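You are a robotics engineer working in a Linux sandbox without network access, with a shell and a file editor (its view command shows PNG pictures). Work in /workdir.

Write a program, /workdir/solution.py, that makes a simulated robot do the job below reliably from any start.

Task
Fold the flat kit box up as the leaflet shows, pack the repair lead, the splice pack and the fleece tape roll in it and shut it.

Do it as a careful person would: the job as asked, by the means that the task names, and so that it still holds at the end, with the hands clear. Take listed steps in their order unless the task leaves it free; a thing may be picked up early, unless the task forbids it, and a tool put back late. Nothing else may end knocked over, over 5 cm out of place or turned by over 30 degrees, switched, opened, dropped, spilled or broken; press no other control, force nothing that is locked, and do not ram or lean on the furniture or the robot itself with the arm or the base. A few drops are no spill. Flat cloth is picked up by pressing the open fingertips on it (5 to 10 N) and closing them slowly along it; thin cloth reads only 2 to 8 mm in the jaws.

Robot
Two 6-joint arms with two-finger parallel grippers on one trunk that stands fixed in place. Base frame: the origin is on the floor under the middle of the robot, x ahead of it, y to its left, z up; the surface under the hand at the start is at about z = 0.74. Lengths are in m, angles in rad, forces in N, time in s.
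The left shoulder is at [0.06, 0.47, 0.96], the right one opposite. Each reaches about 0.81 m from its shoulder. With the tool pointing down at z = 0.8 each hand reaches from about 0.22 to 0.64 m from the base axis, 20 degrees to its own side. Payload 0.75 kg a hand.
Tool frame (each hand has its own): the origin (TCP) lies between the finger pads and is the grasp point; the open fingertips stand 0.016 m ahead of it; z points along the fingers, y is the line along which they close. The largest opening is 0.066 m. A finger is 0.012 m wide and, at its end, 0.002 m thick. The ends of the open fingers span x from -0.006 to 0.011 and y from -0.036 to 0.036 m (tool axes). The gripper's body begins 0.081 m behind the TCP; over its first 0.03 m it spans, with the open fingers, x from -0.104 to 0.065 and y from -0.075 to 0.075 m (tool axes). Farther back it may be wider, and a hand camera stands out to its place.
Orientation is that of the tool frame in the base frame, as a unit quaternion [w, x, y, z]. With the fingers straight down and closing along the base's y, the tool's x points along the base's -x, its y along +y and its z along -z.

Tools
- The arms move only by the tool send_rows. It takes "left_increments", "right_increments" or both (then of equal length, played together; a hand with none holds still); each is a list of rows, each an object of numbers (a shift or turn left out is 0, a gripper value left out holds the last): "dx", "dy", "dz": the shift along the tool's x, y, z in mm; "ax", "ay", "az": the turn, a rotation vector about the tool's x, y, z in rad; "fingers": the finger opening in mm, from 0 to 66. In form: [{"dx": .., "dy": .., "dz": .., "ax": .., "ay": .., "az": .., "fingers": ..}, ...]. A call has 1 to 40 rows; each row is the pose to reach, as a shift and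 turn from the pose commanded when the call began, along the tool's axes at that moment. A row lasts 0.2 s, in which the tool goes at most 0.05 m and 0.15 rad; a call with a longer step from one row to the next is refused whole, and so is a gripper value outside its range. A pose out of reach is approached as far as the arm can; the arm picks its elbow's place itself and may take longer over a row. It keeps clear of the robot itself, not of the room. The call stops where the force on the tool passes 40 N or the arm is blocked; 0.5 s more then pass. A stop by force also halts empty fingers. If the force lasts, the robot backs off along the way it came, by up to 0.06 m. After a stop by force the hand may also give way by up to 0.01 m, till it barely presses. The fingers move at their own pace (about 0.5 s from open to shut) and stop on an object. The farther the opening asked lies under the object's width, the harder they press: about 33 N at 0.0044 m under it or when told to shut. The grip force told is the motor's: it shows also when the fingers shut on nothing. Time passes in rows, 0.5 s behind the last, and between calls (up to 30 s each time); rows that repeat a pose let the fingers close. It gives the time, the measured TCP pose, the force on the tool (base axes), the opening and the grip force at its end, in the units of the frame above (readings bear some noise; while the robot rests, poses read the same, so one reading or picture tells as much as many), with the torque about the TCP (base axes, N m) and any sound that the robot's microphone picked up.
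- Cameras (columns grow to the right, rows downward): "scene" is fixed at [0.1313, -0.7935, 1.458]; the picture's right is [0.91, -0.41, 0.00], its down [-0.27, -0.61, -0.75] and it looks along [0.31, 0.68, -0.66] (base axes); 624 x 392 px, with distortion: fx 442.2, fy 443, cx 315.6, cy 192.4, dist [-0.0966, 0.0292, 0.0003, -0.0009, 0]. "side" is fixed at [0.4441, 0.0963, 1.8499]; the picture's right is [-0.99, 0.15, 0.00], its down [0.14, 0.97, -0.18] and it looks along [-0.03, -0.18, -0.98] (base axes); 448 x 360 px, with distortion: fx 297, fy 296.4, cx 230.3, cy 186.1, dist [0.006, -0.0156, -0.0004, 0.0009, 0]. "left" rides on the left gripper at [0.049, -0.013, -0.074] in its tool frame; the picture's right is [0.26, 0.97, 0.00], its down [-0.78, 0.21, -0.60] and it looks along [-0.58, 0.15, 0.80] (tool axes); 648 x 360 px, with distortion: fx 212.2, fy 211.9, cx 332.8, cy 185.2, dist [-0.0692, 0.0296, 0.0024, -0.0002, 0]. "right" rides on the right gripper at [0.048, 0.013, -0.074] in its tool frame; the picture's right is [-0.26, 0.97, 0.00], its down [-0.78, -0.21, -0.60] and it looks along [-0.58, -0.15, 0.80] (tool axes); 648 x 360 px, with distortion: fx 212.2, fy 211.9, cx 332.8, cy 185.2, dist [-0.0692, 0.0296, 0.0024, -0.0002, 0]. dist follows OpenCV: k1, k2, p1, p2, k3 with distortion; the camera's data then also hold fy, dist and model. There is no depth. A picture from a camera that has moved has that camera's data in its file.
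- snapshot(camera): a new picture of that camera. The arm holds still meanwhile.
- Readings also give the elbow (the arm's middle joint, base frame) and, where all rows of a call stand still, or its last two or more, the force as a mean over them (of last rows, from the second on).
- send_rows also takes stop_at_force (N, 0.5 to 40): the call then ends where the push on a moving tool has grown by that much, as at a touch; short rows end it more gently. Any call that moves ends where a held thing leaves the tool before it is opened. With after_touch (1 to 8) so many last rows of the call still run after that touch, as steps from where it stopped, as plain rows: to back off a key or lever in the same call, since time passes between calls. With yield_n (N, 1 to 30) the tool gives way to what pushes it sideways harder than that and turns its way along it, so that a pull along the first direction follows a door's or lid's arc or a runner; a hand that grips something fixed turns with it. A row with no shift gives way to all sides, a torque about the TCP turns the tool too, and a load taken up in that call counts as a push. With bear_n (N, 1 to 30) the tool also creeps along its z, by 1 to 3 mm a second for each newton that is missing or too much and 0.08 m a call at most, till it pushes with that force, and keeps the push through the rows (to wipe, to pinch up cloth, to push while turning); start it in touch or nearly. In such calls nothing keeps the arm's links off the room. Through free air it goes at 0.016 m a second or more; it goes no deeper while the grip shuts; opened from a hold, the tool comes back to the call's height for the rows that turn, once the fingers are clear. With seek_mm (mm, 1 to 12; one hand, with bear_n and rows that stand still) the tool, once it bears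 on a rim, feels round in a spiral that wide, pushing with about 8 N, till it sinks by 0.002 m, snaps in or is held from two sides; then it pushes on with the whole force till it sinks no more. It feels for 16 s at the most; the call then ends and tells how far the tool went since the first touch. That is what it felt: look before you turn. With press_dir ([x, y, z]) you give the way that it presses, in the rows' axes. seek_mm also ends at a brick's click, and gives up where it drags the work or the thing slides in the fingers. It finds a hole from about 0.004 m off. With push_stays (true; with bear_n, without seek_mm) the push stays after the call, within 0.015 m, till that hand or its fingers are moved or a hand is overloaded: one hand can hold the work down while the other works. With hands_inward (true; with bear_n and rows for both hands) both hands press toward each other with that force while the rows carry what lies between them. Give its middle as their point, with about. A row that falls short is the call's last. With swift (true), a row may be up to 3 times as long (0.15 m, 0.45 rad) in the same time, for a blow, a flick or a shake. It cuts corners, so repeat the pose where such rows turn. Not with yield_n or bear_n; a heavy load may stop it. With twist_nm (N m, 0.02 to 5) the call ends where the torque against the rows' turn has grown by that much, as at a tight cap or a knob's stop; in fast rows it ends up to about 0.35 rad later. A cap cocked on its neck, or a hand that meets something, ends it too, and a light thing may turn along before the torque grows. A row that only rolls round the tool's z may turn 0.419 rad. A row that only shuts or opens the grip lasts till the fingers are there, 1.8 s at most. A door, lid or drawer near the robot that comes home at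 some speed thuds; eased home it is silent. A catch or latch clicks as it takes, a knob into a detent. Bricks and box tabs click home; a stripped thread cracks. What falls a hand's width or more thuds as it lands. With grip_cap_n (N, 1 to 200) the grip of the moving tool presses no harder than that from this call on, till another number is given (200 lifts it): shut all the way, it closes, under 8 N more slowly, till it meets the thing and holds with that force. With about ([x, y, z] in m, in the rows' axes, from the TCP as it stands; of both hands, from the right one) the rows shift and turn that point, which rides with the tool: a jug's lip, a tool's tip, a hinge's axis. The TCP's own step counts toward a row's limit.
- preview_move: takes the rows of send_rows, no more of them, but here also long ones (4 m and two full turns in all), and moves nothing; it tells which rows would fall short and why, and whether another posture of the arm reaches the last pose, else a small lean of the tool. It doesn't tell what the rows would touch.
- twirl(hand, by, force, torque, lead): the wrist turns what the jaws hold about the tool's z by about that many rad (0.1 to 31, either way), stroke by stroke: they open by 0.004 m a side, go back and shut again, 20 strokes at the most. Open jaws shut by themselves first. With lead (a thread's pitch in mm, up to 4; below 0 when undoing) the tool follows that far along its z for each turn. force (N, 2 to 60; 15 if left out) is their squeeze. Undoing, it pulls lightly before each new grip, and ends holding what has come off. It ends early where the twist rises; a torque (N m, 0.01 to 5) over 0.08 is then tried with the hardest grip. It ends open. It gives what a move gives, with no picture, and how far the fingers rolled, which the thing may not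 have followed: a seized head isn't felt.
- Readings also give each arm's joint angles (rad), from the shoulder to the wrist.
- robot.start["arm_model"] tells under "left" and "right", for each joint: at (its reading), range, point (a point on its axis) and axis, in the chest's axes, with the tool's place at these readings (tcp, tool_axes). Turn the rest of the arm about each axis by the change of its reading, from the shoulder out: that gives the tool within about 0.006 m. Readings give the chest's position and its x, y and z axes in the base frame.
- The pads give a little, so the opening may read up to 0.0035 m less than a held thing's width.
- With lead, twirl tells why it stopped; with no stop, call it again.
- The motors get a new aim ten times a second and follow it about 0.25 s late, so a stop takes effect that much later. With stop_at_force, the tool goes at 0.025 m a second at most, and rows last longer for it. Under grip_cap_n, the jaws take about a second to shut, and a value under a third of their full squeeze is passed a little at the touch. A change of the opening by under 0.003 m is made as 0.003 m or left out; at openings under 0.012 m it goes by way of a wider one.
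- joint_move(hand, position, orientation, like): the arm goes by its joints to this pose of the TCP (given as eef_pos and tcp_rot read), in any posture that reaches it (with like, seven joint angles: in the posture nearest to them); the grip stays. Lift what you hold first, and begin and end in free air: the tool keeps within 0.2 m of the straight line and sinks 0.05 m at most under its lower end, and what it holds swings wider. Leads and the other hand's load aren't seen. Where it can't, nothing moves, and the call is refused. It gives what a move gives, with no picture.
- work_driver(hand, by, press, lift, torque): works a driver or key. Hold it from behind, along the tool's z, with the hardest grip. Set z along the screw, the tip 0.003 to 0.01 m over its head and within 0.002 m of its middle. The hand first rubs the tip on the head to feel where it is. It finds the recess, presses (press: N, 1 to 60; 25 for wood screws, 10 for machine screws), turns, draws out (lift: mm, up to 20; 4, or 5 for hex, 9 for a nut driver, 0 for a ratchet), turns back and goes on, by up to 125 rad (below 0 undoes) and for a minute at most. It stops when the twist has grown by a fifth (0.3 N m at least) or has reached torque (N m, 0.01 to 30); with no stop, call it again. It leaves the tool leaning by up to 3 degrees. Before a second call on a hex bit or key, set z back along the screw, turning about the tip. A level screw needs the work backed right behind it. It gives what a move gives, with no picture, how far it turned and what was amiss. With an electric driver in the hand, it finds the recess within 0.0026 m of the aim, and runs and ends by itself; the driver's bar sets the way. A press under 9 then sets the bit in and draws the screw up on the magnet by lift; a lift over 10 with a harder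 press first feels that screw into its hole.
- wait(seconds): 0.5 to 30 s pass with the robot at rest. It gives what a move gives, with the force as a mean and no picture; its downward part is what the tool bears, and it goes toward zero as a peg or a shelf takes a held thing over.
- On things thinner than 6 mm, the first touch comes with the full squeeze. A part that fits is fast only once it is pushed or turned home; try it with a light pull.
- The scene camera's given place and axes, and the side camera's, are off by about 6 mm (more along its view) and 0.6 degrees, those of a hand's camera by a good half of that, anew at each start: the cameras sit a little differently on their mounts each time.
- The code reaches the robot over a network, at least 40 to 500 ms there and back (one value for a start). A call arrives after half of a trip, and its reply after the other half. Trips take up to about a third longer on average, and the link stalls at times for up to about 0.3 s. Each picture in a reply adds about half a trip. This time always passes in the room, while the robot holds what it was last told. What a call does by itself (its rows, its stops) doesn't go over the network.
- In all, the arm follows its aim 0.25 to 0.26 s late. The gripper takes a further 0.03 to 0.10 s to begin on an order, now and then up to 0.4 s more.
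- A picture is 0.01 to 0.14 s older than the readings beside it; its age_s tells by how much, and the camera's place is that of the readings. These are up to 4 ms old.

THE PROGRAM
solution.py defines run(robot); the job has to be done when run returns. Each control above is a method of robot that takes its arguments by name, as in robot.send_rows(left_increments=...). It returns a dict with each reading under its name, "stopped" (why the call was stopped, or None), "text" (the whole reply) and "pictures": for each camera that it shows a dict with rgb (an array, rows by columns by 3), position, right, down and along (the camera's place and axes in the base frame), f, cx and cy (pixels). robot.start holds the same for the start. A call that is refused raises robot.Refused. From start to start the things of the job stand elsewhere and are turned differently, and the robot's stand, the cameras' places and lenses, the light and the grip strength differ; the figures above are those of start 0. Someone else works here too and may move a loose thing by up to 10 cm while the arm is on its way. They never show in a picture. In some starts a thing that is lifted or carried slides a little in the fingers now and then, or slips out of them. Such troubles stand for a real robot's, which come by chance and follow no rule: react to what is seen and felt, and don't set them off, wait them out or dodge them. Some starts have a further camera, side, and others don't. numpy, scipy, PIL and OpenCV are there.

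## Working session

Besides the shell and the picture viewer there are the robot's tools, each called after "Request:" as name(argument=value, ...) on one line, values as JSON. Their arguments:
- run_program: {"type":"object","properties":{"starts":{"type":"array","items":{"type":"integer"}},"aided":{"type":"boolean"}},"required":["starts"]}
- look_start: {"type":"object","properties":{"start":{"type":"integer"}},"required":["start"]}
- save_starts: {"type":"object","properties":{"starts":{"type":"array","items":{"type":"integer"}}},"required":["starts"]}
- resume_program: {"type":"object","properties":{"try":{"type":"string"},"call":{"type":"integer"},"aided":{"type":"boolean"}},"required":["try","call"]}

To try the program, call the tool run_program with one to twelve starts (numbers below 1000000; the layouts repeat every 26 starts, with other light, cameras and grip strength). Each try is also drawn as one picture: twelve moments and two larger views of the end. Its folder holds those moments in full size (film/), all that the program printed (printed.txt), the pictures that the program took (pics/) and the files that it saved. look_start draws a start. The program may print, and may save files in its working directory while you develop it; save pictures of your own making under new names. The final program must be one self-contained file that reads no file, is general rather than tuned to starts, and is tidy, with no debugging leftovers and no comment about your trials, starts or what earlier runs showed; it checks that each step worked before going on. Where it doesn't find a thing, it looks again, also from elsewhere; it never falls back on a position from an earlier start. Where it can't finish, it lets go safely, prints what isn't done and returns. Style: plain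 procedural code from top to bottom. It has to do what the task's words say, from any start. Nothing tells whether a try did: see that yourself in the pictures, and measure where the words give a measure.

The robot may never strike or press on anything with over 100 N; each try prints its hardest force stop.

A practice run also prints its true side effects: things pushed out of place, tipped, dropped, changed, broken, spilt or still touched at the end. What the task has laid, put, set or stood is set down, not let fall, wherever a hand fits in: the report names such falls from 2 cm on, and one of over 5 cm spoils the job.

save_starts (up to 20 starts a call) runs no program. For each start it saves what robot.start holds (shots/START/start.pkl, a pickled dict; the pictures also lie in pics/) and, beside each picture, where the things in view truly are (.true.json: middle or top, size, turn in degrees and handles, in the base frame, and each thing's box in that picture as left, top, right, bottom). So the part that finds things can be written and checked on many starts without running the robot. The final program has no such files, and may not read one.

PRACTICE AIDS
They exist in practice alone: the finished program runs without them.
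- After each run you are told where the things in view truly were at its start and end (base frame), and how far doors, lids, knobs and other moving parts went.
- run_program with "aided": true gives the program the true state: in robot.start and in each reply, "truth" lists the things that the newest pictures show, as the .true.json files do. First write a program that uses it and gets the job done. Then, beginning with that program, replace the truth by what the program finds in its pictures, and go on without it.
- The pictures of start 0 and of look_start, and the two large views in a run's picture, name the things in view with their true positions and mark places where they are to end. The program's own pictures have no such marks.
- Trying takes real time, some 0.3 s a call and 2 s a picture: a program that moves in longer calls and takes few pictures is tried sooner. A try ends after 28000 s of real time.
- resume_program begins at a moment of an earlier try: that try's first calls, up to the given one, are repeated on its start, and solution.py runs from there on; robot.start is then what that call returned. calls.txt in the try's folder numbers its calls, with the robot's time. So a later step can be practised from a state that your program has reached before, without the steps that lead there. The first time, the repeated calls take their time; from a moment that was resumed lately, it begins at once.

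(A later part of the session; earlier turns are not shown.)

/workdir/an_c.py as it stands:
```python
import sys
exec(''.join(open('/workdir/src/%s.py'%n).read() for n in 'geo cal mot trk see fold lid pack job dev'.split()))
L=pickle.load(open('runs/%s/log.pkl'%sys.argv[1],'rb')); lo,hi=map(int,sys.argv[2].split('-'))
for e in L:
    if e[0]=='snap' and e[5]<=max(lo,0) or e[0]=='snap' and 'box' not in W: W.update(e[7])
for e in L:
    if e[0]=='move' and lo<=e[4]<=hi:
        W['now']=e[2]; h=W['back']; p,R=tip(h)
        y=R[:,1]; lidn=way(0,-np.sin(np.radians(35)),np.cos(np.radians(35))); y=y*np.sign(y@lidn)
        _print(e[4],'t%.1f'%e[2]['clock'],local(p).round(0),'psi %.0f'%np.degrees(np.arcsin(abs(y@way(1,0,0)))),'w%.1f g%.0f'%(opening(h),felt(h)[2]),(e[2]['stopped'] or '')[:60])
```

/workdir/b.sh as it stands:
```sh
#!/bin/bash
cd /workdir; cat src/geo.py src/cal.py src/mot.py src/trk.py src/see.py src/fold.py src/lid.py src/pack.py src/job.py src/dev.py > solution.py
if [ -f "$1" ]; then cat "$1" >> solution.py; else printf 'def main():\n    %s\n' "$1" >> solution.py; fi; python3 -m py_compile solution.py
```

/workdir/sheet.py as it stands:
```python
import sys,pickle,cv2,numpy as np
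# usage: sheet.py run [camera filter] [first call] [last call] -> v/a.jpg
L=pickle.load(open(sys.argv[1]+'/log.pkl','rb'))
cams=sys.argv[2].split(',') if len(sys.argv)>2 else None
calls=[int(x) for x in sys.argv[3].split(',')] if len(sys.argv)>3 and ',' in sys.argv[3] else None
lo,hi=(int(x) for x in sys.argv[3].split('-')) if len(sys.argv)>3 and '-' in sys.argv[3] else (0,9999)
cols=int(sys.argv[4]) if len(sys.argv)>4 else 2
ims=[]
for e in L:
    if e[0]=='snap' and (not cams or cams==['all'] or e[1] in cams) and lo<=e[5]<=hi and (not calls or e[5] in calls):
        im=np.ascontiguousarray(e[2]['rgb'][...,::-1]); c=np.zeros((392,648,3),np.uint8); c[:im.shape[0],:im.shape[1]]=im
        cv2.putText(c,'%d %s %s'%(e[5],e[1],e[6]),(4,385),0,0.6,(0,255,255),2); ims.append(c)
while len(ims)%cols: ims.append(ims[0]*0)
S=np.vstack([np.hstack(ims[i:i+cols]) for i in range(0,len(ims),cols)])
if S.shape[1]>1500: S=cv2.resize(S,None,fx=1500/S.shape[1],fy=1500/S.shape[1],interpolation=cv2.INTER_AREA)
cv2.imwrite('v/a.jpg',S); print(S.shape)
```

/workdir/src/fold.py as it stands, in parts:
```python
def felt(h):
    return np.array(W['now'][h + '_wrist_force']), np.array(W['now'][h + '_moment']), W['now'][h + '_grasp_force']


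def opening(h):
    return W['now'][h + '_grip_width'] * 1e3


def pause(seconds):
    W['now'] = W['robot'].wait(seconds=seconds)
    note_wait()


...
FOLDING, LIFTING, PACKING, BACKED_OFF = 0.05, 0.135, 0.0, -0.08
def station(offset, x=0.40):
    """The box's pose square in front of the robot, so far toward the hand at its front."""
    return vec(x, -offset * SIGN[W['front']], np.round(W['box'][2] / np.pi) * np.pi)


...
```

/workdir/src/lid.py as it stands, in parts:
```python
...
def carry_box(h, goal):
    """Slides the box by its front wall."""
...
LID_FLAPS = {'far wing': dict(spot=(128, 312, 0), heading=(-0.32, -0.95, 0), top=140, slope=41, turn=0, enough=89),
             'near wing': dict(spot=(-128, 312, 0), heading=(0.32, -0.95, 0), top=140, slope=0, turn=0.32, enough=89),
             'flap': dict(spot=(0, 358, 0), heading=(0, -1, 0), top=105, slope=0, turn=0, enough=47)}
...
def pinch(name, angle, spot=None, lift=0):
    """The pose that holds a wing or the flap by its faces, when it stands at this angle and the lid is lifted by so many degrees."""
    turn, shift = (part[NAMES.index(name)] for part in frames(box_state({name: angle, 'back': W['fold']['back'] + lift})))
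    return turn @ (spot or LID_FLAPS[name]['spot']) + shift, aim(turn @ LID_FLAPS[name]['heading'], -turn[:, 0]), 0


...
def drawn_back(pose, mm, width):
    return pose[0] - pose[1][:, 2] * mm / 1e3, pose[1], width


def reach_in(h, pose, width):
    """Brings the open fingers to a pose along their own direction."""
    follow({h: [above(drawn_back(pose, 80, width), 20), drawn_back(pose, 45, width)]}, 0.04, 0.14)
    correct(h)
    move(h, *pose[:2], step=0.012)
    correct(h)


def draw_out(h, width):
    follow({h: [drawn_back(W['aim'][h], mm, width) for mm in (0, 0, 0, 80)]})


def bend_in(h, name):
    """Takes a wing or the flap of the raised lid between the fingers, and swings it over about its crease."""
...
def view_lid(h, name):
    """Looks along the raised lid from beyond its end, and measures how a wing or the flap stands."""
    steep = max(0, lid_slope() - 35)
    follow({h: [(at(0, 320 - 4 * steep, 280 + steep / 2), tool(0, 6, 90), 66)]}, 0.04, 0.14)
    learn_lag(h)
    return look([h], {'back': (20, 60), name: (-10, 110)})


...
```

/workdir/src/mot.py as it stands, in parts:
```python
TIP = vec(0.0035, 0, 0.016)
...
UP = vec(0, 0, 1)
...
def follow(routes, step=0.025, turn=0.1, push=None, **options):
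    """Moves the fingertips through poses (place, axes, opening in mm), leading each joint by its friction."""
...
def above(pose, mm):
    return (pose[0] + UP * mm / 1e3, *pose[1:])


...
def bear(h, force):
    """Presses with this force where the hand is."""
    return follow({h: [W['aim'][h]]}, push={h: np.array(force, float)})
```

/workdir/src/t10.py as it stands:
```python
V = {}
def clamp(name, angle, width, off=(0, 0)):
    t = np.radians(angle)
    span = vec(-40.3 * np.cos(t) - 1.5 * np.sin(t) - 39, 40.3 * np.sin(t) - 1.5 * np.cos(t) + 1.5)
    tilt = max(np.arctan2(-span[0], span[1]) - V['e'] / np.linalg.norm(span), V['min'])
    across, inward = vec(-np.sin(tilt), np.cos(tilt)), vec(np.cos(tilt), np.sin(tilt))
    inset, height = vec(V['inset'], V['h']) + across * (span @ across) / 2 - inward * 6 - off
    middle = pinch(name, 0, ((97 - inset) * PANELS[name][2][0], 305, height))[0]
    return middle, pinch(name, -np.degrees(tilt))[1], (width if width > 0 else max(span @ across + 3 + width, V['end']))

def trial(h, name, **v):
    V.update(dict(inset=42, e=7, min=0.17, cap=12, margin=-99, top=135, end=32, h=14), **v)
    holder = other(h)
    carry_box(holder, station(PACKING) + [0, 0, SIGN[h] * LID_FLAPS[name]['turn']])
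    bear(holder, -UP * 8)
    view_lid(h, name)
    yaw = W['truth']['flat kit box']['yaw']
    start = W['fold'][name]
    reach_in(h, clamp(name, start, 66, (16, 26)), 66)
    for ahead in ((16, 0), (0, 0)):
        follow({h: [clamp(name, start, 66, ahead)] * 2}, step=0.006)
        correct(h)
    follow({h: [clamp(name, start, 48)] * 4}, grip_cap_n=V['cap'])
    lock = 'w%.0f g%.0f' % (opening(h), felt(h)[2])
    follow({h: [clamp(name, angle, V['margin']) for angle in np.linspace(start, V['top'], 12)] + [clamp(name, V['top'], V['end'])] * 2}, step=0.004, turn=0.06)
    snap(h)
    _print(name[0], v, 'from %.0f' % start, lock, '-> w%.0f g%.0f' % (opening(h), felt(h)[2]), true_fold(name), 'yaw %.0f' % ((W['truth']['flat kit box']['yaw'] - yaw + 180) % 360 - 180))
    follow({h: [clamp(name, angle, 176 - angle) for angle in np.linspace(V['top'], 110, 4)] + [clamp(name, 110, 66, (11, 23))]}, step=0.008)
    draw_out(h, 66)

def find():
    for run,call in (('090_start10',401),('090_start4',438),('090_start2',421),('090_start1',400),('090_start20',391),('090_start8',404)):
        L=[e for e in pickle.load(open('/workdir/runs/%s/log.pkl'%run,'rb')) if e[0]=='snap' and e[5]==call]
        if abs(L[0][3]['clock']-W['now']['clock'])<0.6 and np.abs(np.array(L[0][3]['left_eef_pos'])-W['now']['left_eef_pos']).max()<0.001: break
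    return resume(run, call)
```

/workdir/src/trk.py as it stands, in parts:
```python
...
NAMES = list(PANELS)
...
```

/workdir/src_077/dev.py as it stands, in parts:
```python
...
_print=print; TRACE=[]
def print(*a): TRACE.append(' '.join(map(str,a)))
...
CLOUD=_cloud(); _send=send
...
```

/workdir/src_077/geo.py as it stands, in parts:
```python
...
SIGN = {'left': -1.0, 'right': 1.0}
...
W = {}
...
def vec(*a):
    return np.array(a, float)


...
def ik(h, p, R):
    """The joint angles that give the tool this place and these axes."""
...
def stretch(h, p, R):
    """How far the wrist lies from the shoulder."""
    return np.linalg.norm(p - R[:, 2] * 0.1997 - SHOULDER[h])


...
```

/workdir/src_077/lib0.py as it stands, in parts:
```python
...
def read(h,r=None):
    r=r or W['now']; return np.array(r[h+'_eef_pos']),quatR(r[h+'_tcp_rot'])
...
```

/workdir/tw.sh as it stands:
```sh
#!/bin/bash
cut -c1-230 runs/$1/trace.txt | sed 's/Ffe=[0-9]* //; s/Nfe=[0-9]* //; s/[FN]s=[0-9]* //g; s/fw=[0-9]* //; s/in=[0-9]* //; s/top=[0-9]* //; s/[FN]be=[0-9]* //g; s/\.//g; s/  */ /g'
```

Request:
resume_program(try="090_start4", call=438, aided=true)

```text
start 4: the program ran to its end; ended at 1431 s after 365 calls; force stops 0; side effects: kit box front is still touched; kit box inner is still touched; picture: runs/099_start4/film.png
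truly, at the start (base frame, m): flat kit box middle [0.429, 0.088, 0.741], turned 178.0 degrees; repair lead middle [0.377, 0.385, 0.75], turned 107.0 degrees; flat kit box inside top [0.429, 0.086, 0.743], turned 178.0 degrees; splice pack middle [0.652, 0.447, 0.751], turned -143.0 degrees; fleece tape roll middle [0.464, -0.412, 0.749], turned -22.0 degrees; flat kit box right back ear middle [0.3, -0.033, 0.741], turned to 0.0 degrees (shut 90.0, open 0.0); flat kit box back wall middle [0.425, -0.038, 0.741], turned to -0.0 degrees (shut 90.0, open 0.0); flat kit box right lid wing middle [0.305, -0.158, 0.741], turned to 0.0 degrees (shut 90.0, open 0.0); flat kit box lid middle [0.421, -0.158, 0.741], turned to 0.0 degrees (shut 90.0, open 0.0); flat kit box right side middle [0.303, 0.092, 0.741], turned to 0.0 degrees (shut 90.0, open 0.0); flat kit box inner wall middle [0.435, 0.268, 0.741], turned to 0.0 degrees (shut 90.0, open 0.0); flat kit box wall top middle [0.434, 0.241, 0.741], turned to -0.0 degrees (shut 90.0, open 0.0); flat kit box left back ear middle [0.551, -0.041, 0.741], turned to 0.0 degrees (shut 90.0, open 0.0); flat kit box left lid wing middle [0.537, -0.165, 0.741], turned to 0.0 degrees (shut 90.0, open 0.0); flat kit box front wall middle [0.433, 0.214, 0.741], turned to -0.0 degrees (shut 90.0, open 0.0); flat kit box lid flap middle [0.418, -0.274, 0.741], turned to 0.0 degrees (shut 90.0, open 0.0)
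truly, at the end (base frame, m): flat kit box middle [0.406, 0.001, 0.743], turned -162.0 degrees; repair lead middle [0.385, 0.381, 0.75], turned 0.0 degrees; flat kit box inside top [0.407, -0.001, 0.745], turned -162.0 degrees; splice pack middle [0.588, 0.441, 0.751], turned -179.0 degrees; fleece tape roll middle [0.464, -0.412, 0.749], turned -22.0 degrees; flat kit box front wall middle [0.375, 0.097, 0.768], turned to 89.7 degrees (shut 90.0, open 0.0); flat kit box inner wall middle [0.377, 0.091, 0.769], turned to 97.8 degrees (shut 90.0, open 0.0); flat kit box wall top middle [0.375, 0.094, 0.792], turned to 82.7 degrees (shut 90.0, open 0.0); flat kit box lid flap middle [0.504, -0.308, 0.88], turned to -1.0 degrees (shut 90.0, open 0.0); flat kit box left side middle [0.502, 0.032, 0.77], turned to 91.1 degrees (shut 90.0, open 0.0); flat kit box right side middle [0.309, -0.031, 0.766], turned to 89.7 degrees (shut 90.0, open 0.0); flat kit box right lid wing middle [0.376, -0.238, 0.835], turned to 77.1 degrees (shut 90.0, open 0.0); flat kit box lid middle [0.474, -0.213, 0.82], turned to -2.1 degrees (shut 90.0, open 0.0); flat kit box left back ear middle [0.506, -0.068, 0.768], turned to 94.1 degrees (shut 90.0, open 0.0); flat kit box right back ear middle [0.365, -0.115, 0.766], turned to 93.0 degrees (shut 90.0, open 0.0); flat kit box back wall middle [0.444, -0.115, 0.757], turned to 33.4 degrees (shut 90.0, open 0.0)
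truly, parts that move: flat kit box right back ear turns from 90 (shut) to 0 (open) degrees: 0 at the start, 0 to 93.6 on the way, 93 at the end; flat kit box back wall turns from 90 (shut) to 0 (open) degrees: -0 at the start, -0 to 39.5 on the way, 33.4 at the end; flat kit box right lid wing turns from 90 (shut) to 0 (open) degrees: 0 at the start, -0.5 to 137.5 on the way, 77.1 at the end; flat kit box lid turns from 90 (shut) to 0 (open) degrees: 0 at the start, -4.8 to 0 on the way, -2.1 at the end; flat kit box right side turns from 90 (shut) to 0 (open) degrees: 0 at the start, 0 to 90.6 on the way, 89.7 at the end; flat kit box inner wall turns from 90 (shut) to 0 (open) degrees: 0 at the start, 0 to 98.1 on the way, 97.8 at the end; flat kit box wall top turns from 90 (shut) to 0 (open) degrees: -0 at the start, -0 to 82.9 on the way, 82.7 at the end; flat kit box left back ear turns from 90 (shut) to 0 (open) degrees: 0 at the start, 0 to 94.7 on the way, 94.1 at the end
f {'inset': 36, 'min': 0.04} from 81 w57 g11 -> w33 g2 132 yaw 0
f {'inset': 36, 'margin': -7, 'min': 0.04} from 84 w58 g10 -> w33 g2 133 yaw 0
f {'inset': 36, 'min': 0.04, 'e': 11} from 84 w57 g11 -> w33 g2 131 yaw 0
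f {'inset': 39, 'min': 0.04} from 84 w59 g11 -> w32 g2 135 yaw 0
f {'inset': 39, 'margin': -7, 'min': 0.04} from 84 w58 g11 -> w32 g2 135 yaw 1
f {'inset': 39, 'min': 0.04, 'e': 11} from 84 w57 g10 -> w33 g2 132 yaw 0
f {'inset': 42, 'min': 0.04} from 81 w63 g11 -> w32 g2 136 yaw 0
f {'inset': 42, 'margin': -7, 'min': 0.04} from 72 w64 g11 -> w31 g2 136 yaw -1
f {'inset': 42, 'min': 0.04, 'e': 11} from 85 w60 g10 -> w34 g0 85 yaw 1
f {'inset': 45, 'min': 0.04} from 77 w63 g10 -> w32 g2 135 yaw 0
f {'inset': 45, 'margin': -7, 'min': 0.04} from 86 w62 g10 -> w32 g2 136 yaw 0
f {'inset': 45, 'min': 0.04, 'e': 11} from 77 w64 g11 -> w32 g2 131 yaw 0
n {'inset': 36, 'min': 0.04} from 84 w56 g12 -> w33 g6 130 yaw 0
n {'inset': 36, 'margin': -7, 'min': 0.04} from 86 w57 g11 -> w33 g6 131 yaw 0
n {'inset': 36, 'min': 0.04, 'e': 11} from 83 w55 g11 -> w32 g3 132 yaw 1
n {'inset': 39, 'min': 0.04} from 84 w60 g12 -> w33 g4 133 yaw 0
n {'inset': 39, 'margin': -7, 'min': 0.04} from 76 w63 g11 -> w33 g2 135 yaw -1
n {'inset': 39, 'min': 0.04, 'e': 11} from 75 w63 g12 -> w33 g2 130 yaw 0
n {'inset': 42, 'min': 0.04} from 75 w62 g11 -> w31 g2 137 yaw 1
n {'inset': 42, 'margin': -7, 'min': 0.04} from 86 w62 g11 -> w33 g2 135 yaw 0
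n {'inset': 42, 'min': 0.04, 'e': 11} from 73 w63 g12 -> w34 g5 128 yaw 0
n {'inset': 45, 'min': 0.04} from 73 w61 g10 -> w31 g0 91 yaw 6
n {'inset': 45, 'margin': -7, 'min': 0.04} from 87 w61 g10 -> w32 g0 84 yaw -1
n {'inset': 45, 'min': 0.04, 'e': 11} from 73 w64 g10 -> w33 g2 130 yaw 0
```

Request:
resume_program(try="090_start10", call=401, aided=true)

```text
start 10: the program ran to its end; ended at 1357 s after 339 calls; force stops 0; side effects: kit box front is still touched; kit box inner is still touched; picture: runs/100_start10/film.png
truly, at the start (base frame, m): flat kit box middle [0.495, -0.048, 0.741], turned 5.0 degrees; repair lead middle [0.441, 0.443, 0.75], turned -164.0 degrees; flat kit box inside top [0.495, -0.046, 0.743], turned 5.0 degrees; splice pack middle [0.644, 0.406, 0.751], turned 166.0 degrees; fleece tape roll middle [0.535, -0.428, 0.749], turned -154.0 degrees; flat kit box left lid wing middle [0.36, 0.192, 0.741], turned to 0.0 degrees (shut 90.0, open 0.0); flat kit box left front ear middle [0.38, -0.185, 0.741], turned to -0.0 degrees (shut 90.0, open 0.0); flat kit box left side middle [0.37, -0.058, 0.741], turned to 0.0 degrees (shut 90.0, open 0.0); flat kit box lid middle [0.476, 0.197, 0.741], turned to 0.0 degrees (shut 90.0, open 0.0); flat kit box lid flap middle [0.467, 0.313, 0.741], turned to 0.0 degrees (shut 90.0, open 0.0); flat kit box left back ear middle [0.36, 0.067, 0.741], turned to 0.0 degrees (shut 90.0, open 0.0); flat kit box back wall middle [0.485, 0.077, 0.741], turned to -0.0 degrees (shut 90.0, open 0.0); flat kit box front wall middle [0.505, -0.173, 0.741], turned to -0.0 degrees (shut 90.0, open 0.0); flat kit box wall top middle [0.507, -0.201, 0.741], turned to -0.0 degrees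 (shut 90.0, open 0.0); flat kit box inner wall middle [0.509, -0.228, 0.741], turned to 0.0 degrees (shut 90.0, open 0.0); flat kit box right lid wing middle [0.591, 0.21, 0.741], turned to 0.0 degrees (shut 90.0, open 0.0)
truly, at the end (base frame, m): flat kit box middle [0.403, -0.003, 0.744], turned -18.0 degrees; repair lead middle [0.441, 0.443, 0.75], turned -164.0 degrees; flat kit box inside top [0.404, -0.001, 0.746], turned -18.0 degrees; splice pack middle [0.581, 0.537, 0.751], turned 90.0 degrees; fleece tape roll middle [0.535, -0.428, 0.749], turned -154.0 degrees; flat kit box front wall middle [0.371, -0.099, 0.77], turned to 89.5 degrees (shut 90.0, open 0.0); flat kit box inner wall middle [0.373, -0.092, 0.771], turned to 97.0 degrees (shut 90.0, open 0.0); flat kit box wall top middle [0.372, -0.095, 0.794], turned to 83.5 degrees (shut 90.0, open 0.0); flat kit box lid flap middle [0.504, 0.303, 0.882], turned to -1.0 degrees (shut 90.0, open 0.0); flat kit box right side middle [0.499, -0.034, 0.77], turned to 90.1 degrees (shut 90.0, open 0.0); flat kit box left side middle [0.307, 0.03, 0.767], turned to 90.0 degrees (shut 90.0, open 0.0); flat kit box left lid wing middle [0.375, 0.235, 0.837], turned to 78.0 degrees (shut 90.0, open 0.0); flat kit box lid middle [0.473, 0.21, 0.821], turned to -2.1 degrees (shut 90.0, open 0.0); flat kit box right back ear middle [0.504, 0.066, 0.768], turned to 94.1 degrees (shut 90.0, open 0.0); flat kit box left back ear middle [0.363, 0.114, 0.766], turned to 91.2 degrees (shut 90.0, open 0.0); flat kit box back wall middle [0.442, 0.113, 0.756], turned to 34.9 degrees (shut 90.0, open 0.0)
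truly, parts that move: flat kit box left lid wing turns from 90 (shut) to 0 (open) degrees: 0 at the start, 0 to 137.5 on the way, 78 at the end; flat kit box left front ear turns from 90 (shut) to 0 (open) degrees: -0 at the start, -0 to 89.6 on the way, 89.6 at the end; flat kit box left side turns from 90 (shut) to 0 (open) degrees: 0 at the start, 0 to 90.8 on the way, 90 at the end; flat kit box lid turns from 90 (shut) to 0 (open) degrees: 0 at the start, -2.7 to 0.1 on the way, -2.1 at the end; flat kit box lid flap turns from 90 (shut) to 0 (open) degrees: 0 at the start, -6 to 0 on the way, -1 at the end; flat kit box left back ear turns from 90 (shut) to 0 (open) degrees: 0 at the start, 0 to 91.8 on the way, 91.2 at the end; flat kit box back wall turns from 90 (shut) to 0 (open) degrees: -0 at the start, -0 to 44.4 on the way, 34.9 at the end; flat kit box front wall turns from 90 (shut) to 0 (open) degrees: -0 at the start, -0 to 90.4 on the way, 89.5 at the end
f {'inset': 36, 'min': 0.04} from 82 w50 g0 -> w31 g0 105 yaw 4
f {'inset': 36, 'margin': -7, 'min': 0.04} from 85 w60 g7 -> w31 g2 131 yaw 1
f {'inset': 36, 'min': 0.04, 'e': 11} from 83 w57 g10 -> w33 g4 132 yaw 0
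f {'inset': 39, 'min': 0.04} from 81 w59 g7 -> w31 g0 99 yaw 4
f {'inset': 39, 'margin': -7, 'min': 0.04} from 85 w62 g9 -> w33 g6 133 yaw -1
f {'inset': 39, 'min': 0.04, 'e': 11} from 82 w59 g9 -> w33 g4 132 yaw 0
f {'inset': 42, 'min': 0.04} from 83 w54 g2 -> w32 g0 100 yaw 5
f {'inset': 42, 'margin': -7, 'min': 0.04} from 85 w63 g8 -> w31 g1 134 yaw 1
f {'inset': 42, 'min': 0.04, 'e': 11} from 83 w61 g10 -> w33 g5 129 yaw 0
f {'inset': 45, 'min': 0.04} from 77 w61 g5 -> w32 g0 98 yaw 5
f {'inset': 45, 'margin': -7, 'min': 0.04} from 83 w58 g4 -> w31 g2 137 yaw 2
f {'inset': 45, 'min': 0.04, 'e': 11} from 84 w63 g10 -> w33 g8 127 yaw -1
n {'inset': 36, 'min': 0.04} from 81 w50 g0 -> w33 g0 90 yaw -4
n {'inset': 36, 'margin': -7, 'min': 0.04} from 83 w59 g9 -> w33 g6 132 yaw 0
n {'inset': 36, 'min': 0.04, 'e': 11} from 81 w57 g9 -> w32 g3 133 yaw -1
n {'inset': 39, 'min': 0.04} from 63 w49 g0 -> w30 g0 84 yaw -5
n {'inset': 39, 'margin': -7, 'min': 0.04} from 84 w59 g9 -> w58 g9 86 yaw 0
n {'inset': 39, 'min': 0.04, 'e': 11} from 83 w61 g9 -> w33 g4 129 yaw 1
n {'inset': 42, 'min': 0.04} from 75 w57 g0 -> w31 g0 86 yaw -5
n {'inset': 42, 'margin': -7, 'min': 0.04} from 82 w59 g5 -> w32 g2 134 yaw -1
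n {'inset': 42, 'min': 0.04, 'e': 11} from 79 w62 g10 -> w32 g4 132 yaw -1
n {'inset': 45, 'min': 0.04} from 77 w59 g2 -> w31 g1 98 yaw -5
n {'inset': 45, 'margin': -7, 'min': 0.04} from 82 w59 g5 -> w32 g2 134 yaw -1
n {'inset': 45, 'min': 0.04, 'e': 11} from 78 w63 g9 -> w32 g4 130 yaw 0
```

```bash
cd /workdir && for r in 099_start4 100_start10; do ./tw.sh $r | grep -E "fit|call" | sed 's/fit //' | awk '{printf "%s | ", $0} NR%2==0 {print ""}' | cut -c1-200; done
```

```text
#442 q080 399 -2 1797 d-5 -2 -03 ba 36/35 fawi 81/80 | #457 q080 398 1 1800 d-5 -1 -00 ba 37/35 fawi 84/83 | 
#472 q080 400 1 1799 d-5 0 -01 ba 36/34 fawi 84/83 | #487 q080 401 -1 1796 d-5 -2 -04 ba 36/35 fawi 84/83 | 
#502 q078 401 3 1801 d-4 -0 01 ba 35/34 fawi 84/84 | #517 q079 400 0 1797 d-6 1 -03 ba 35/34 fawi 84/84 | 
#532 q081 397 1 1794 d-5 0 -06 ba 35/34 fawi 81/81 | #547 q080 399 -1 1797 d-4 -2 -03 ba 36/34 fawi 72/71 | 
#562 q080 397 1 1793 d-5 -0 03 ba 34/34 fawi 85/85 | #577 q081 401 -1 1801 d-4 -1 01 ba 35/34 fawi 77/76 | 
#592 q080 399 2 1798 d-4 -0 -02 ba 35/34 fawi 86/85 | #607 q081 401 2 1802 d-5 -0 02 ba 34/33 fawi 77/76 | 
#622 q075 397 3 1975 d-3 -2 -05 ba 35/34 newi -1/0? | #635 q074 399 -1 1978 d-4 -2 -02 ba 36/34 newi 84/137? | 
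#648 q075 397 -0 1977 d-5 -1 -03 ba 36/34 newi 86/130? | #661 q074 399 3 1984 d-6 1 04 ba 34/34 newi 83/81 | 
#676 q076 401 3 1988 d-5 -0 -02 ba 34/33 newi 84/81 | #689 q075 401 3 1985 d-5 0 -05 ba 32/32 newi 76/75 | 
#704 q076 400 2 1985 d-5 -0 05 ba 31/30 newi 75/75 | #719 q076 397 0 1979 d-5 -2 -01 ba 32/31 newi 75/130? | 
#734 q076 401 0 1981 d-4 -1 01 ba 32/31 newi 86/83 | #749 q076 399 1 1980 d-6 -1 00 ba 31/30 newi 73/135? | 
#764 q075 401 1 1983 d-5 0 03 ba 29/30 newi 73/74 | #779 q075 401 1 1987 d-6 0 -03 ba 32/32 newi 87/84 | 
#794 q074 400 -0 1978 d-6 -1 -02 ba 34/33 newi 73/84? | 
#405 q057 402 2 02 d-1 1 02 ba 35/36 fawi 82/80 | #418 q059 396 0 12 d-2 0 02 ba 35/36 fawi 85/82 | 
#431 q058 400 0 06 d-1 -1 06 ba 35/36 fawi 83/82 | #444 q058 399 -0 03 d-2 -0 03 ba 34/35 fawi 81/79 | 
#459 q060 396 -1 20 d-1 0 00 ba 37/38 fawi 85/82 | #472 q056 401 -3 07 d0 -3 07 ba 33/35 fawi 82/82 | 
#485 q057 399 2 04 d-3 3 04 ba 34/34 fawi 83/81 | #500 q057 397 1 08 d-2 0 -02 ba 34/35 fawi 85/82 | 
#513 q056 401 -1 07 d0 -2 07 ba 33/35 fawi 83/82 | #526 q057 400 0 -00 d-2 0 -00 ba 33/34 fawi 77/75 | 
#541 q057 399 -2 06 d-0 -1 06 ba 33/34 fawi 83/82 | #554 q057 399 -0 06 d-1 -0 -04 ba 32/33 fawi 84/82 | 
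#567 q062 399 -0 -182 d-2 1 -02 ba 34/35 newi 1/0? | #580 q061 403 1 -185 d-1 1 05 ba 34/35 newi 81/80 | 
#593 q063 403 -1 -194 d-2 2 -04 ba 36/36 newi 83/82 | #606 q061 404 -3 -190 d-1 -1 -00 ba 34/36 newi 81/81 | 
#621 q053 401 -4 -187 d-3 -4 03 ba 33/35 newi 63/133? | #634 q061 404 3 -192 d-1 4 -02 ba 37/36 newi 84/82 | 
 call 640 left hand out of reach, approached as far as the arm can: row 1 (row 1: the arm can't take that pose from this posture; short by 00 m and 0052 rad) | #649 q061 402 -1 -196 d-2 1 04 ba 35/35 
#662 q063 401 -1 -186 d-3 -1 04 ba 34/36 newi 75/78 | #677 q062 404 -1 -194 d-1 -1 -04 ba 34/35 newi 82/82 | 
#690 q062 403 -1 -189 d-1 -0 01 ba 32/33 newi 79/79 | #703 q061 399 -0 -191 d-3 1 -01 ba 33/34 newi 77/76 | 
#718 q061 401 2 -191 d-3 2 -01 ba 33/33 newi 82/81 | #731 q062 400 -2 -190 d-3 -0 00 ba 32/33 newi 78/77 | 
```

```bash
cd /workdir && ./tw.sh 100_start10 | grep -E "JOINT|NEAR|STRE|resync" | head -20; python3 - <<'E'
import pickle,numpy as np
L=pickle.load(open('/workdir/runs/100_start10/log.pkl','rb'))
for e in L:
    if e[0]=='move' and 635<=e[4]<=642: print(e[4], np.round(e[2]['left_joint angles'] if 'left_joint angles' in e[2] else [v for k,v in e[2].items() if k.startswith('left_j')][0],2), e[2]['left_grip_width'])
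print(L[0][1]['arm_model']['left'] if 'arm_model' in L[0][1] else '')
L=pickle.load(open('/workdir/runs/099_start4/log.pkl','rb'))
print([e[5] for e in L if e[0]=='snap' and (560<e[5]<580 or 760<e[5]<795)])
E
python3 an_c.py 099_start4 563-574; python3 an_c.py 099_start4 780-790
```

```text
635 [-0.14  0.4   0.    2.08  1.17  1.36 -1.71] 0.066
636 [-0.02  0.45  0.    2.09  1.27  1.27 -1.74] 0.066
637 [ 0.02  0.38  0.    2.11  1.28  1.27 -1.68] 0.066
638 [ 0.03  0.42  0.    2.06  1.29  1.27 -1.64] 0.066
639 [ 0.04  0.42  0.    2.05  1.29  1.27 -1.62] 0.0594
640 [ 0.04  0.42  0.    2.04  1.29  1.27 -1.61] 0.0585
642 [ 0.07  0.34  0.    2.05  1.25  1.11 -1.06] 0.044
{'at': [0.6997, 0.0946, 0.0, 1.54444, -0.00017, 1.51564, 0.69813], 'range': [[-3.05433, 3.05433], [-1.81514, 1.22173], [0.0, 0.0], [0.03491, 3.10669], [-3.05433, 3.05433], [-1.8326, 2.19911], [-3.05433, 3.05433]], 'point': [[0.06, 0.47, -0.048], [0.06, 0.47, 0.0], [0.06, 0.47, 0.0], [0.127, 0.4136, 0.293], [0.2797, 0.2851, 0.2794], [0.356, 0.2208, 0.2725], [0.355, 0.2217, 0.1678]], 'axis': [[0.0, 0.0, -1.0], [0.6439, 0.7651, 0.0], [0.0, 0.0, 0.0], [0.6439, 0.7651, 0.0], [-0.7633, 0.6424, 0.0683], [0.644, 0.7651, 0.0002], [0.01, -0.0087, 0.9999]], 'slides': [False, False, False, False, False, False, False], 'tcp': [0.3541, 0.2226, 0.0728], 'tool_axes': [[-1.0, 0.0007, 0.0092], [0.0008, 1.0, 0.0087], [-0.0092, 0.0087, -0.9999]]}
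[562, 571, 577, 764, 773, 779, 788, 794]
563 t950.6 [ 98. 310. 130.] psi 36 w66.0 g0 
564 t952.0 [ 86. 269. 113.] psi 36 w66.0 g0 
565 t953.9 [ 85. 256. 132.] psi 37 w66.0 g0 
566 t955.3 [ 72. 256. 140.] psi 37 w66.0 g0 
567 t956.8 [ 71. 256. 139.] psi 35 w60.1 g10 
568 t961.0 [ 56. 259. 134.] psi 2 w33.7 g0 stopped in row 16 (right hand): the held thing left the tool
569 t961.9 [ 56. 259. 134.] psi 2 w33.7 g0 
570 t963.1 [ 56. 259. 135.] psi 2 w33.7 g0 
572 t966.3 [ 74. 270. 120.] psi 21 w65.7 g0 
573 t968.3 [ 98. 338. 152.] psi 21 w65.7 g0 
574 t970.0 [ 98. 338. 151.] psi 21 w65.7 g0 
780 t1386.4 [-102.  314.  120.] psi 39 w66.0 g0 
781 t1387.9 [-89. 276. 106.] psi 39 w66.0 g0 
782 t1389.8 [-88. 262. 131.] psi 39 w66.0 g0 
783 t1391.2 [-70. 263. 132.] psi 40 w66.0 g0 
784 t1392.6 [-71. 265. 131.] psi 38 w61.1 g10 
785 t1396.4 [-60. 265. 127.] psi 8 w32.3 g0 stopped in row 14 (right hand): the held thing left the tool
786 t1397.3 [-60. 264. 127.] psi 8 w32.3 g0 
787 t1398.6 [-59. 264. 127.] psi 8 w32.3 g0 
789 t1401.4 [-74. 273. 113.] psi 25 w66.0 g0 
790 t1403.5 [-98. 346. 136.] psi 26 w66.0 g0 
```

```bash
cd /workdir && python3 sheet.py runs/099_start4 right 556,571,773,788 2; python3 - <<'E'
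import pickle,numpy as np
L=pickle.load(open('/workdir/runs/100_start10/log.pkl','rb'))
for e in L:
    if e[0]=='move' and e[4]==640: print(e[2]['text'][:900])
E
```

```text
(784, 1296, 3)
clock: 1156.7
left_eef_pos: [0.4144, 0.2745, 0.8967]
left_tcp_rot: [0.187, 0.329, 0.769, -0.515]
left_wrist_force: [-2.2, -1.5, 0.6]
left_moment: [0.4, 0.1, 0.44]
left_grip_width: 0.0585
left_grasp_force: 8.8
left_joint angles: [0.035, 0.417, 0.0, 2.044, 1.288, 1.267, -1.606]
left_elbow: [0.2359, 0.4641, 1.2101]
left hand out of reach, approached as far as the arm can: row 1 (row 1: the arm can't take that pose from this posture; short by 0.0 m and 0.052 rad)
right_eef_pos: [0.3744, -0.0901, 0.7646]
right_tcp_rot: [0.005, 0.174, 0.985, -0.001]
right_wrist_force: [-3.5, -5.3, 9.0]
right_moment: [0.0, 0.1, 0.0]
right_grip_width: 0.0081
right_grasp_force: 33.1
right_joint angles: [0.883, 0.75, 0.0, 1.44, -0.012, 0.948, 1.241]
right_elbow: [0.217, -0.2779, 1.1389]
left joints allow a turn about the tool's z of: [1.396, -4.538]
chest position: [0.0, 0.0, 0.96]
chest axes: [[1.0, 0.0, 0.0001],
```

View /workdir/v/a.jpg

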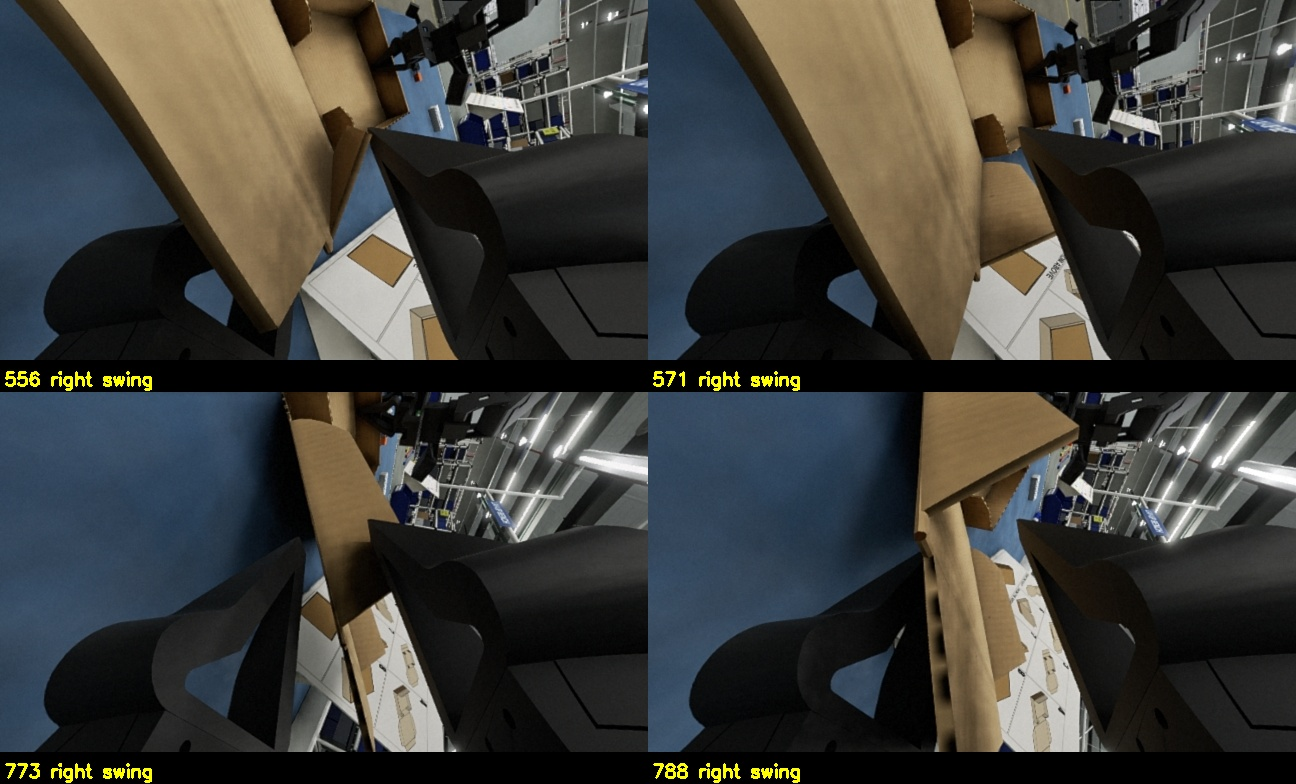

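```bash
cd /workdir && grep -n -A28 "^def panels\|^PANELS\|^def side_panels" src/trk.py src/geo.py src/cal.py | head -70; cat an_w.py
```

```text
src/trk.py:9:PANELS = {
src/trk.py-10-    'floor': (None, 0, (0, 0), both([(101.5, -101.5), (101.5, 101.5)])),
src/trk.py-11-    'front': ('floor', 101.5, (0, -1), both([(102.5, -101.5), (102.5, -149.5)])),
src/trk.py-12-    'top': ('front', 149.5, (0, -1), both([(99, -149.5), (99, -156.2)])),
src/trk.py-13-    'inner': ('top', 156.2, (0, -1), both([(99, -156.2), (96.2, -201.7), (72.5, -201.7), (71, -204.7), (39.5, -204.7), (38, -201.7)])),
src/trk.py-14-    'back': ('floor', 101.5, (0, 1), both([(102.5, 101.5), (102.5, 149.7)])),
src/trk.py-15-    'lid': ('back', 149.7, (0, 1), both([(98.3, 149.7), (98.3, 342.7)])),
src/trk.py-16-    'flap': ('lid', 342.7, (0, 1), both([(93, 342.7), (80.8, 384.7)]))}
src/trk.py-17-for side, s in (('near', -1), ('far', 1)):
src/trk.py-18-    PANELS[side + ' side'] = ('floor', 101.5, (s, 0), np.array([(101.5, -98.2), (149.9, -98.2), (149.9, 98.2), (101.5, 98.2)]) * [s, 1])
src/trk.py-19-    PANELS[side + ' front ear'] = (side + ' side', 98.2, (0, -1), np.array(
src/trk.py-20-        [(104.5, -98.2), (104.5, -157.2), (137.9, -157.2), (147.9, -138.1), (147.9, -98.2)]) * [s, 1])
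src/trk.py-21-    PANELS[side + ' back ear'] = (side + ' side', 98.2, (0, 1), np.array(
src/trk.py-22-        [(104.5, 98.2), (104.5, 155.5), (137.9, 155.5), (147.9, 136.1), (147.9, 98.2)]) * [s, 1])
src/trk.py-23-    PANELS[side + ' wing'] = ('lid', 97, (s, 0), np.array(
src/trk.py-24-        [(97, 157.7), (98.5, 157.7), (111.2, 162.9), (122.7, 175.1), (137.3, 200.7), (137.3, 322.4), (97, 338.5)]) * [s, 1])
src/trk.py-25-NAMES = list(PANELS)
src/trk.py-26-SLOT = np.array([(38, -96.8), (73, -96.8), (73, -92.8), (38, -92.8)])
src/trk.py-27-
src/trk.py-28-
src/trk.py-29-def panel_samples():
src/trk.py-30-    """Points along the panels' edges, their outward normals and their panels; and a map of the flat blank's panels."""
src/trk.py-31-    points, normals, owners, chart = [], [], [], np.full((1300, 700), -1, np.int16)
src/trk.py-32-    shapes = [(k, np.array(PANELS[name][3], float), 1) for k, name in enumerate(NAMES)]
src/trk.py-33-    for k, corners, solid in shapes + [(0, SLOT * [s, 1], -1) for s in (1, -1)]:
src/trk.py-34-        cv2.fillPoly(chart, [np.round(corners * 2 + [350, 450]).astype(np.int32)], k if solid > 0 else -1)
src/trk.py-35-        turning = solid * np.sign(cv2.contourArea(corners.astype(np.float32), True))
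src/trk.py-36-        for a, b in zip(corners, np.roll(corners, -1, 0)):
src/trk.py-37-            length = np.linalg.norm(b - a)
import pickle,numpy as np,sys
exec(''.join(open('/workdir/src/%s.py'%n).read() for n in 'geo cal mot trk see fold lid pack job'.split()))
st=pickle.load(open('shots/0/start.pkl','rb'))
print([np.round(j['range'],2) for j in st['arm_model']['right']['joints']] if 'joints' in st['arm_model']['right'] else st['arm_model']['right'].keys())
W['fold']=dict.fromkeys(NAMES[1:],0.0); W['far']=-1.0; W['front'],W['back']='left','right'
def J(P,tag):
    Q=np.array([ik('right',p-R@TIP,R) for p,R,*_ in P]); D=[stretch('right',p-R@TIP,R) for p,R,*_ in P]
    print('  ',tag,'d %.2f %.2f'%(min(D),max(D)),' '.join('%.2f..%.2f'%(a,b) for a,b in zip(Q.min(0),Q.max(0))),'step %.2f'%np.abs(np.diff(Q,axis=0)).max())
for name,yaw in (('near wing',18),('far wing',0)):
    W['box']=vec(0.4,0,np.pi+np.radians(yaw))
    for b1,l1 in ((25,-1),(35,-1),(43,20),(50,22)):
      W['fold'].update(back=b1,lid=l1); print(name,b1,l1); steep=max(b1+l1-35,0)
      p=pinch(name,0); J([drawn_back(p,m,0) for m in (80,45,0)]+[pinch(name,a) for a in np.linspace(0,140,16)],'pinch')
      p=clamp(name,81,66,26); J([above(drawn_back(p,80,0),20)]+[drawn_back(p,m,0) for m in (45,0)]+[clamp(name,a,0) for a in np.linspace(81,156,16)],'crimp')
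      J([(at(0,320-4*steep,280+steep),tool(0,6+steep/4,90))]*2,'view ')
```

```bash
cd /workdir && python3 - <<'E'
s=open('src/t10.py').read()
s=s.replace("305, height))","V['b'], height))").replace("inset=42, e=7, min=0.17, cap=12, margin=-99, top=135, end=32, h=14)","inset=40, e=10, min=0.04, cap=12, margin=-7, top=156, end=19, h=12, b=300)")
s=s.replace("""    yaw = W['truth']""","""    before = W['fold'][name]
    if before > 86:
        reach_in(h, pinch(name, before), 30)
        follow({h: [pinch(name, before)] * 3}, grip_cap_n=200)
        follow({h: [pinch(name, a) for a in np.linspace(before, 68, 4)]}, step=0.01)
        pause(2)
        follow({h: [pinch(name, a) for a in (75, 81)]}, step=0.01)
        draw_out(h, 30)
        view_lid(h, name)
    _print('   set %.0f' % before)
    yaw = W['truth']""")
s=s.replace("V['top'], 12)] + [clamp(name, V['top'], V['end'])] * 2}, step=0.004, turn=0.06)\n","V['top'], 16)]}, step=0.004, turn=0.06)\n    lock += ' w%.0f g%.0f' % (opening(h), felt(h)[2])\n    follow({h: [clamp(name, V['top'], V['end'])] * 4}, grip_cap_n=200)\n    pause(10)\n")
s=s.replace("clamp(name, 110, 66, (11, 23))","clamp(name, 110, 66, (22, 4))").replace("np.linspace(V['top'], 110, 4)","np.linspace(V['top'], 110, 6)")
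open('src/t10.py','w').write(s)
E
cat src/t10.py > src/t11.py; cat >> src/t11.py <<'E'
def main():
    holder, h = find()
    vs = [dict(e=e, inset=i) for e in (8, 10, 12) for i in (37, 42)]
    for v in vs:
        trial(h, 'far wing', **v)
    view_lid(h, 'far wing'); _print('   set %.0f' % W['fold']['far wing'])
    carry_box(holder, station(PACKING) + [0, 0, SIGN[h] * LID_FLAPS['near wing']['turn']])
    bear(holder, -UP * 8)
    view_lid(h, 'near wing')
    bend_in(h, 'near wing')
    for v in vs:
        trial(h, 'near wing', **v)
    view_lid(h, 'near wing'); _print('   set %.0f' % W['fold']['near wing'])
E
./b.sh src/t11.py; cat > an_v.py <<'E'
import sys
exec(''.join(open('/workdir/src/%s.py'%n).read() for n in 'geo cal mot trk see fold lid pack job dev t10'.split()))
W['fold']=dict.fromkeys(NAMES[1:],0.0); W['far']=-1.0; W['front'],W['back']='left','right'
for b in (305,300,295):
  for name,yaw in (('near wing',18),('far wing',0)):
    W['box']=vec(0.4,0,np.pi+np.radians(yaw)); V.update(inset=40, e=10, min=0.04, cap=12, margin=-7, top=156, end=19, h=12, b=b)
    for b1,l1 in ((30,-3),(35,-3),(43,17)):
      W['fold'].update(back=b1,lid=l1); p=clamp(name,81,66,(16,26))
      P=[above(drawn_back(p,80,0),20)]+[drawn_back(p,m,0) for m in (45,0)]+[clamp(name,a,0) for a in np.linspace(81,156,16)]+[drawn_back(clamp(name,110,66,(22,4)),80,0)]
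      Q=np.array([ik('right',p-R@TIP,R) for p,R,*_ in P]); D=[stretch('right',p-R@TIP,R) for p,R,*_ in P]
      _print(b,name,b1,'z %.0f'%(min(((p-R@TIP)+CLOUD@R.T)[:,2].min() for p,R,*_ in P)*1e3-740),'d %.2f'%max(D),' '.join('%.2f..%.2f'%(a,b) for a,b in zip(Q.min(0),Q.max(0))))
E
python3 an_v.py
```

```text
305 near wing 30 z 54 d 0.37 -0.30..-0.00 0.44..0.62 2.02..2.11 1.13..1.37 1.19..1.55 -1.92..-1.12
305 near wing 35 z 79 d 0.36 -0.26..0.05 0.31..0.51 2.07..2.15 1.12..1.35 1.11..1.49 -1.86..-1.05
305 near wing 43 z 153 d 0.37 0.12..0.45 -0.15..0.10 2.03..2.15 0.72..1.00 0.73..1.17 -1.29..-0.29
305 far wing 30 z 32 d 0.53 -0.17..0.04 0.74..0.92 1.22..1.53 1.04..1.21 1.52..1.76 -0.57..0.09
305 far wing 35 z 56 d 0.53 -0.13..0.08 0.68..0.84 1.23..1.53 0.99..1.17 1.48..1.72 -0.46..0.17
305 far wing 43 z 151 d 0.57 0.13..0.35 0.58..0.68 0.92..1.33 0.60..0.78 1.38..1.72 0.18..0.74
300 near wing 30 z 52 d 0.37 -0.29..0.01 0.44..0.62 2.03..2.12 1.14..1.39 1.19..1.54 -1.92..-1.13
300 near wing 35 z 76 d 0.36 -0.26..0.06 0.31..0.52 2.08..2.16 1.13..1.36 1.10..1.48 -1.87..-1.06
300 near wing 43 z 149 d 0.37 0.13..0.46 -0.14..0.11 2.03..2.16 0.73..1.01 0.71..1.15 -1.31..-0.30
300 far wing 30 z 29 d 0.53 -0.16..0.05 0.74..0.92 1.23..1.53 1.04..1.22 1.51..1.75 -0.57..0.08
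300 far wing 35 z 54 d 0.53 -0.13..0.09 0.68..0.84 1.23..1.53 0.99..1.18 1.48..1.71 -0.46..0.16
300 far wing 43 z 147 d 0.57 0.14..0.36 0.59..0.68 0.93..1.33 0.60..0.79 1.37..1.71 0.18..0.74
295 near wing 30 z 50 d 0.37 -0.28..0.02 0.44..0.63 2.04..2.13 1.15..1.40 1.18..1.53 -1.93..-1.14
295 near wing 35 z 74 d 0.36 -0.25..0.07 0.31..0.52 2.09..2.17 1.14..1.37 1.09..1.47 -1.88..-1.06
295 near wing 43 z 144 d 0.37 0.14..0.46 -0.14..0.12 2.04..2.16 0.74..1.02 0.70..1.14 -1.32..-0.31
295 far wing 30 z 27 d 0.53 -0.15..0.06 0.75..0.93 1.23..1.53 1.05..1.23 1.50..1.74 -0.57..0.08
295 far wing 35 z 51 d 0.53 -0.12..0.10 0.69..0.85 1.24..1.52 1.00..1.18 1.47..1.70 -0.46..0.16
295 far wing 43 z 143 d 0.56 0.14..0.36 0.60..0.69 0.94..1.33 0.60..0.79 1.36..1.70 0.18..0.73
```

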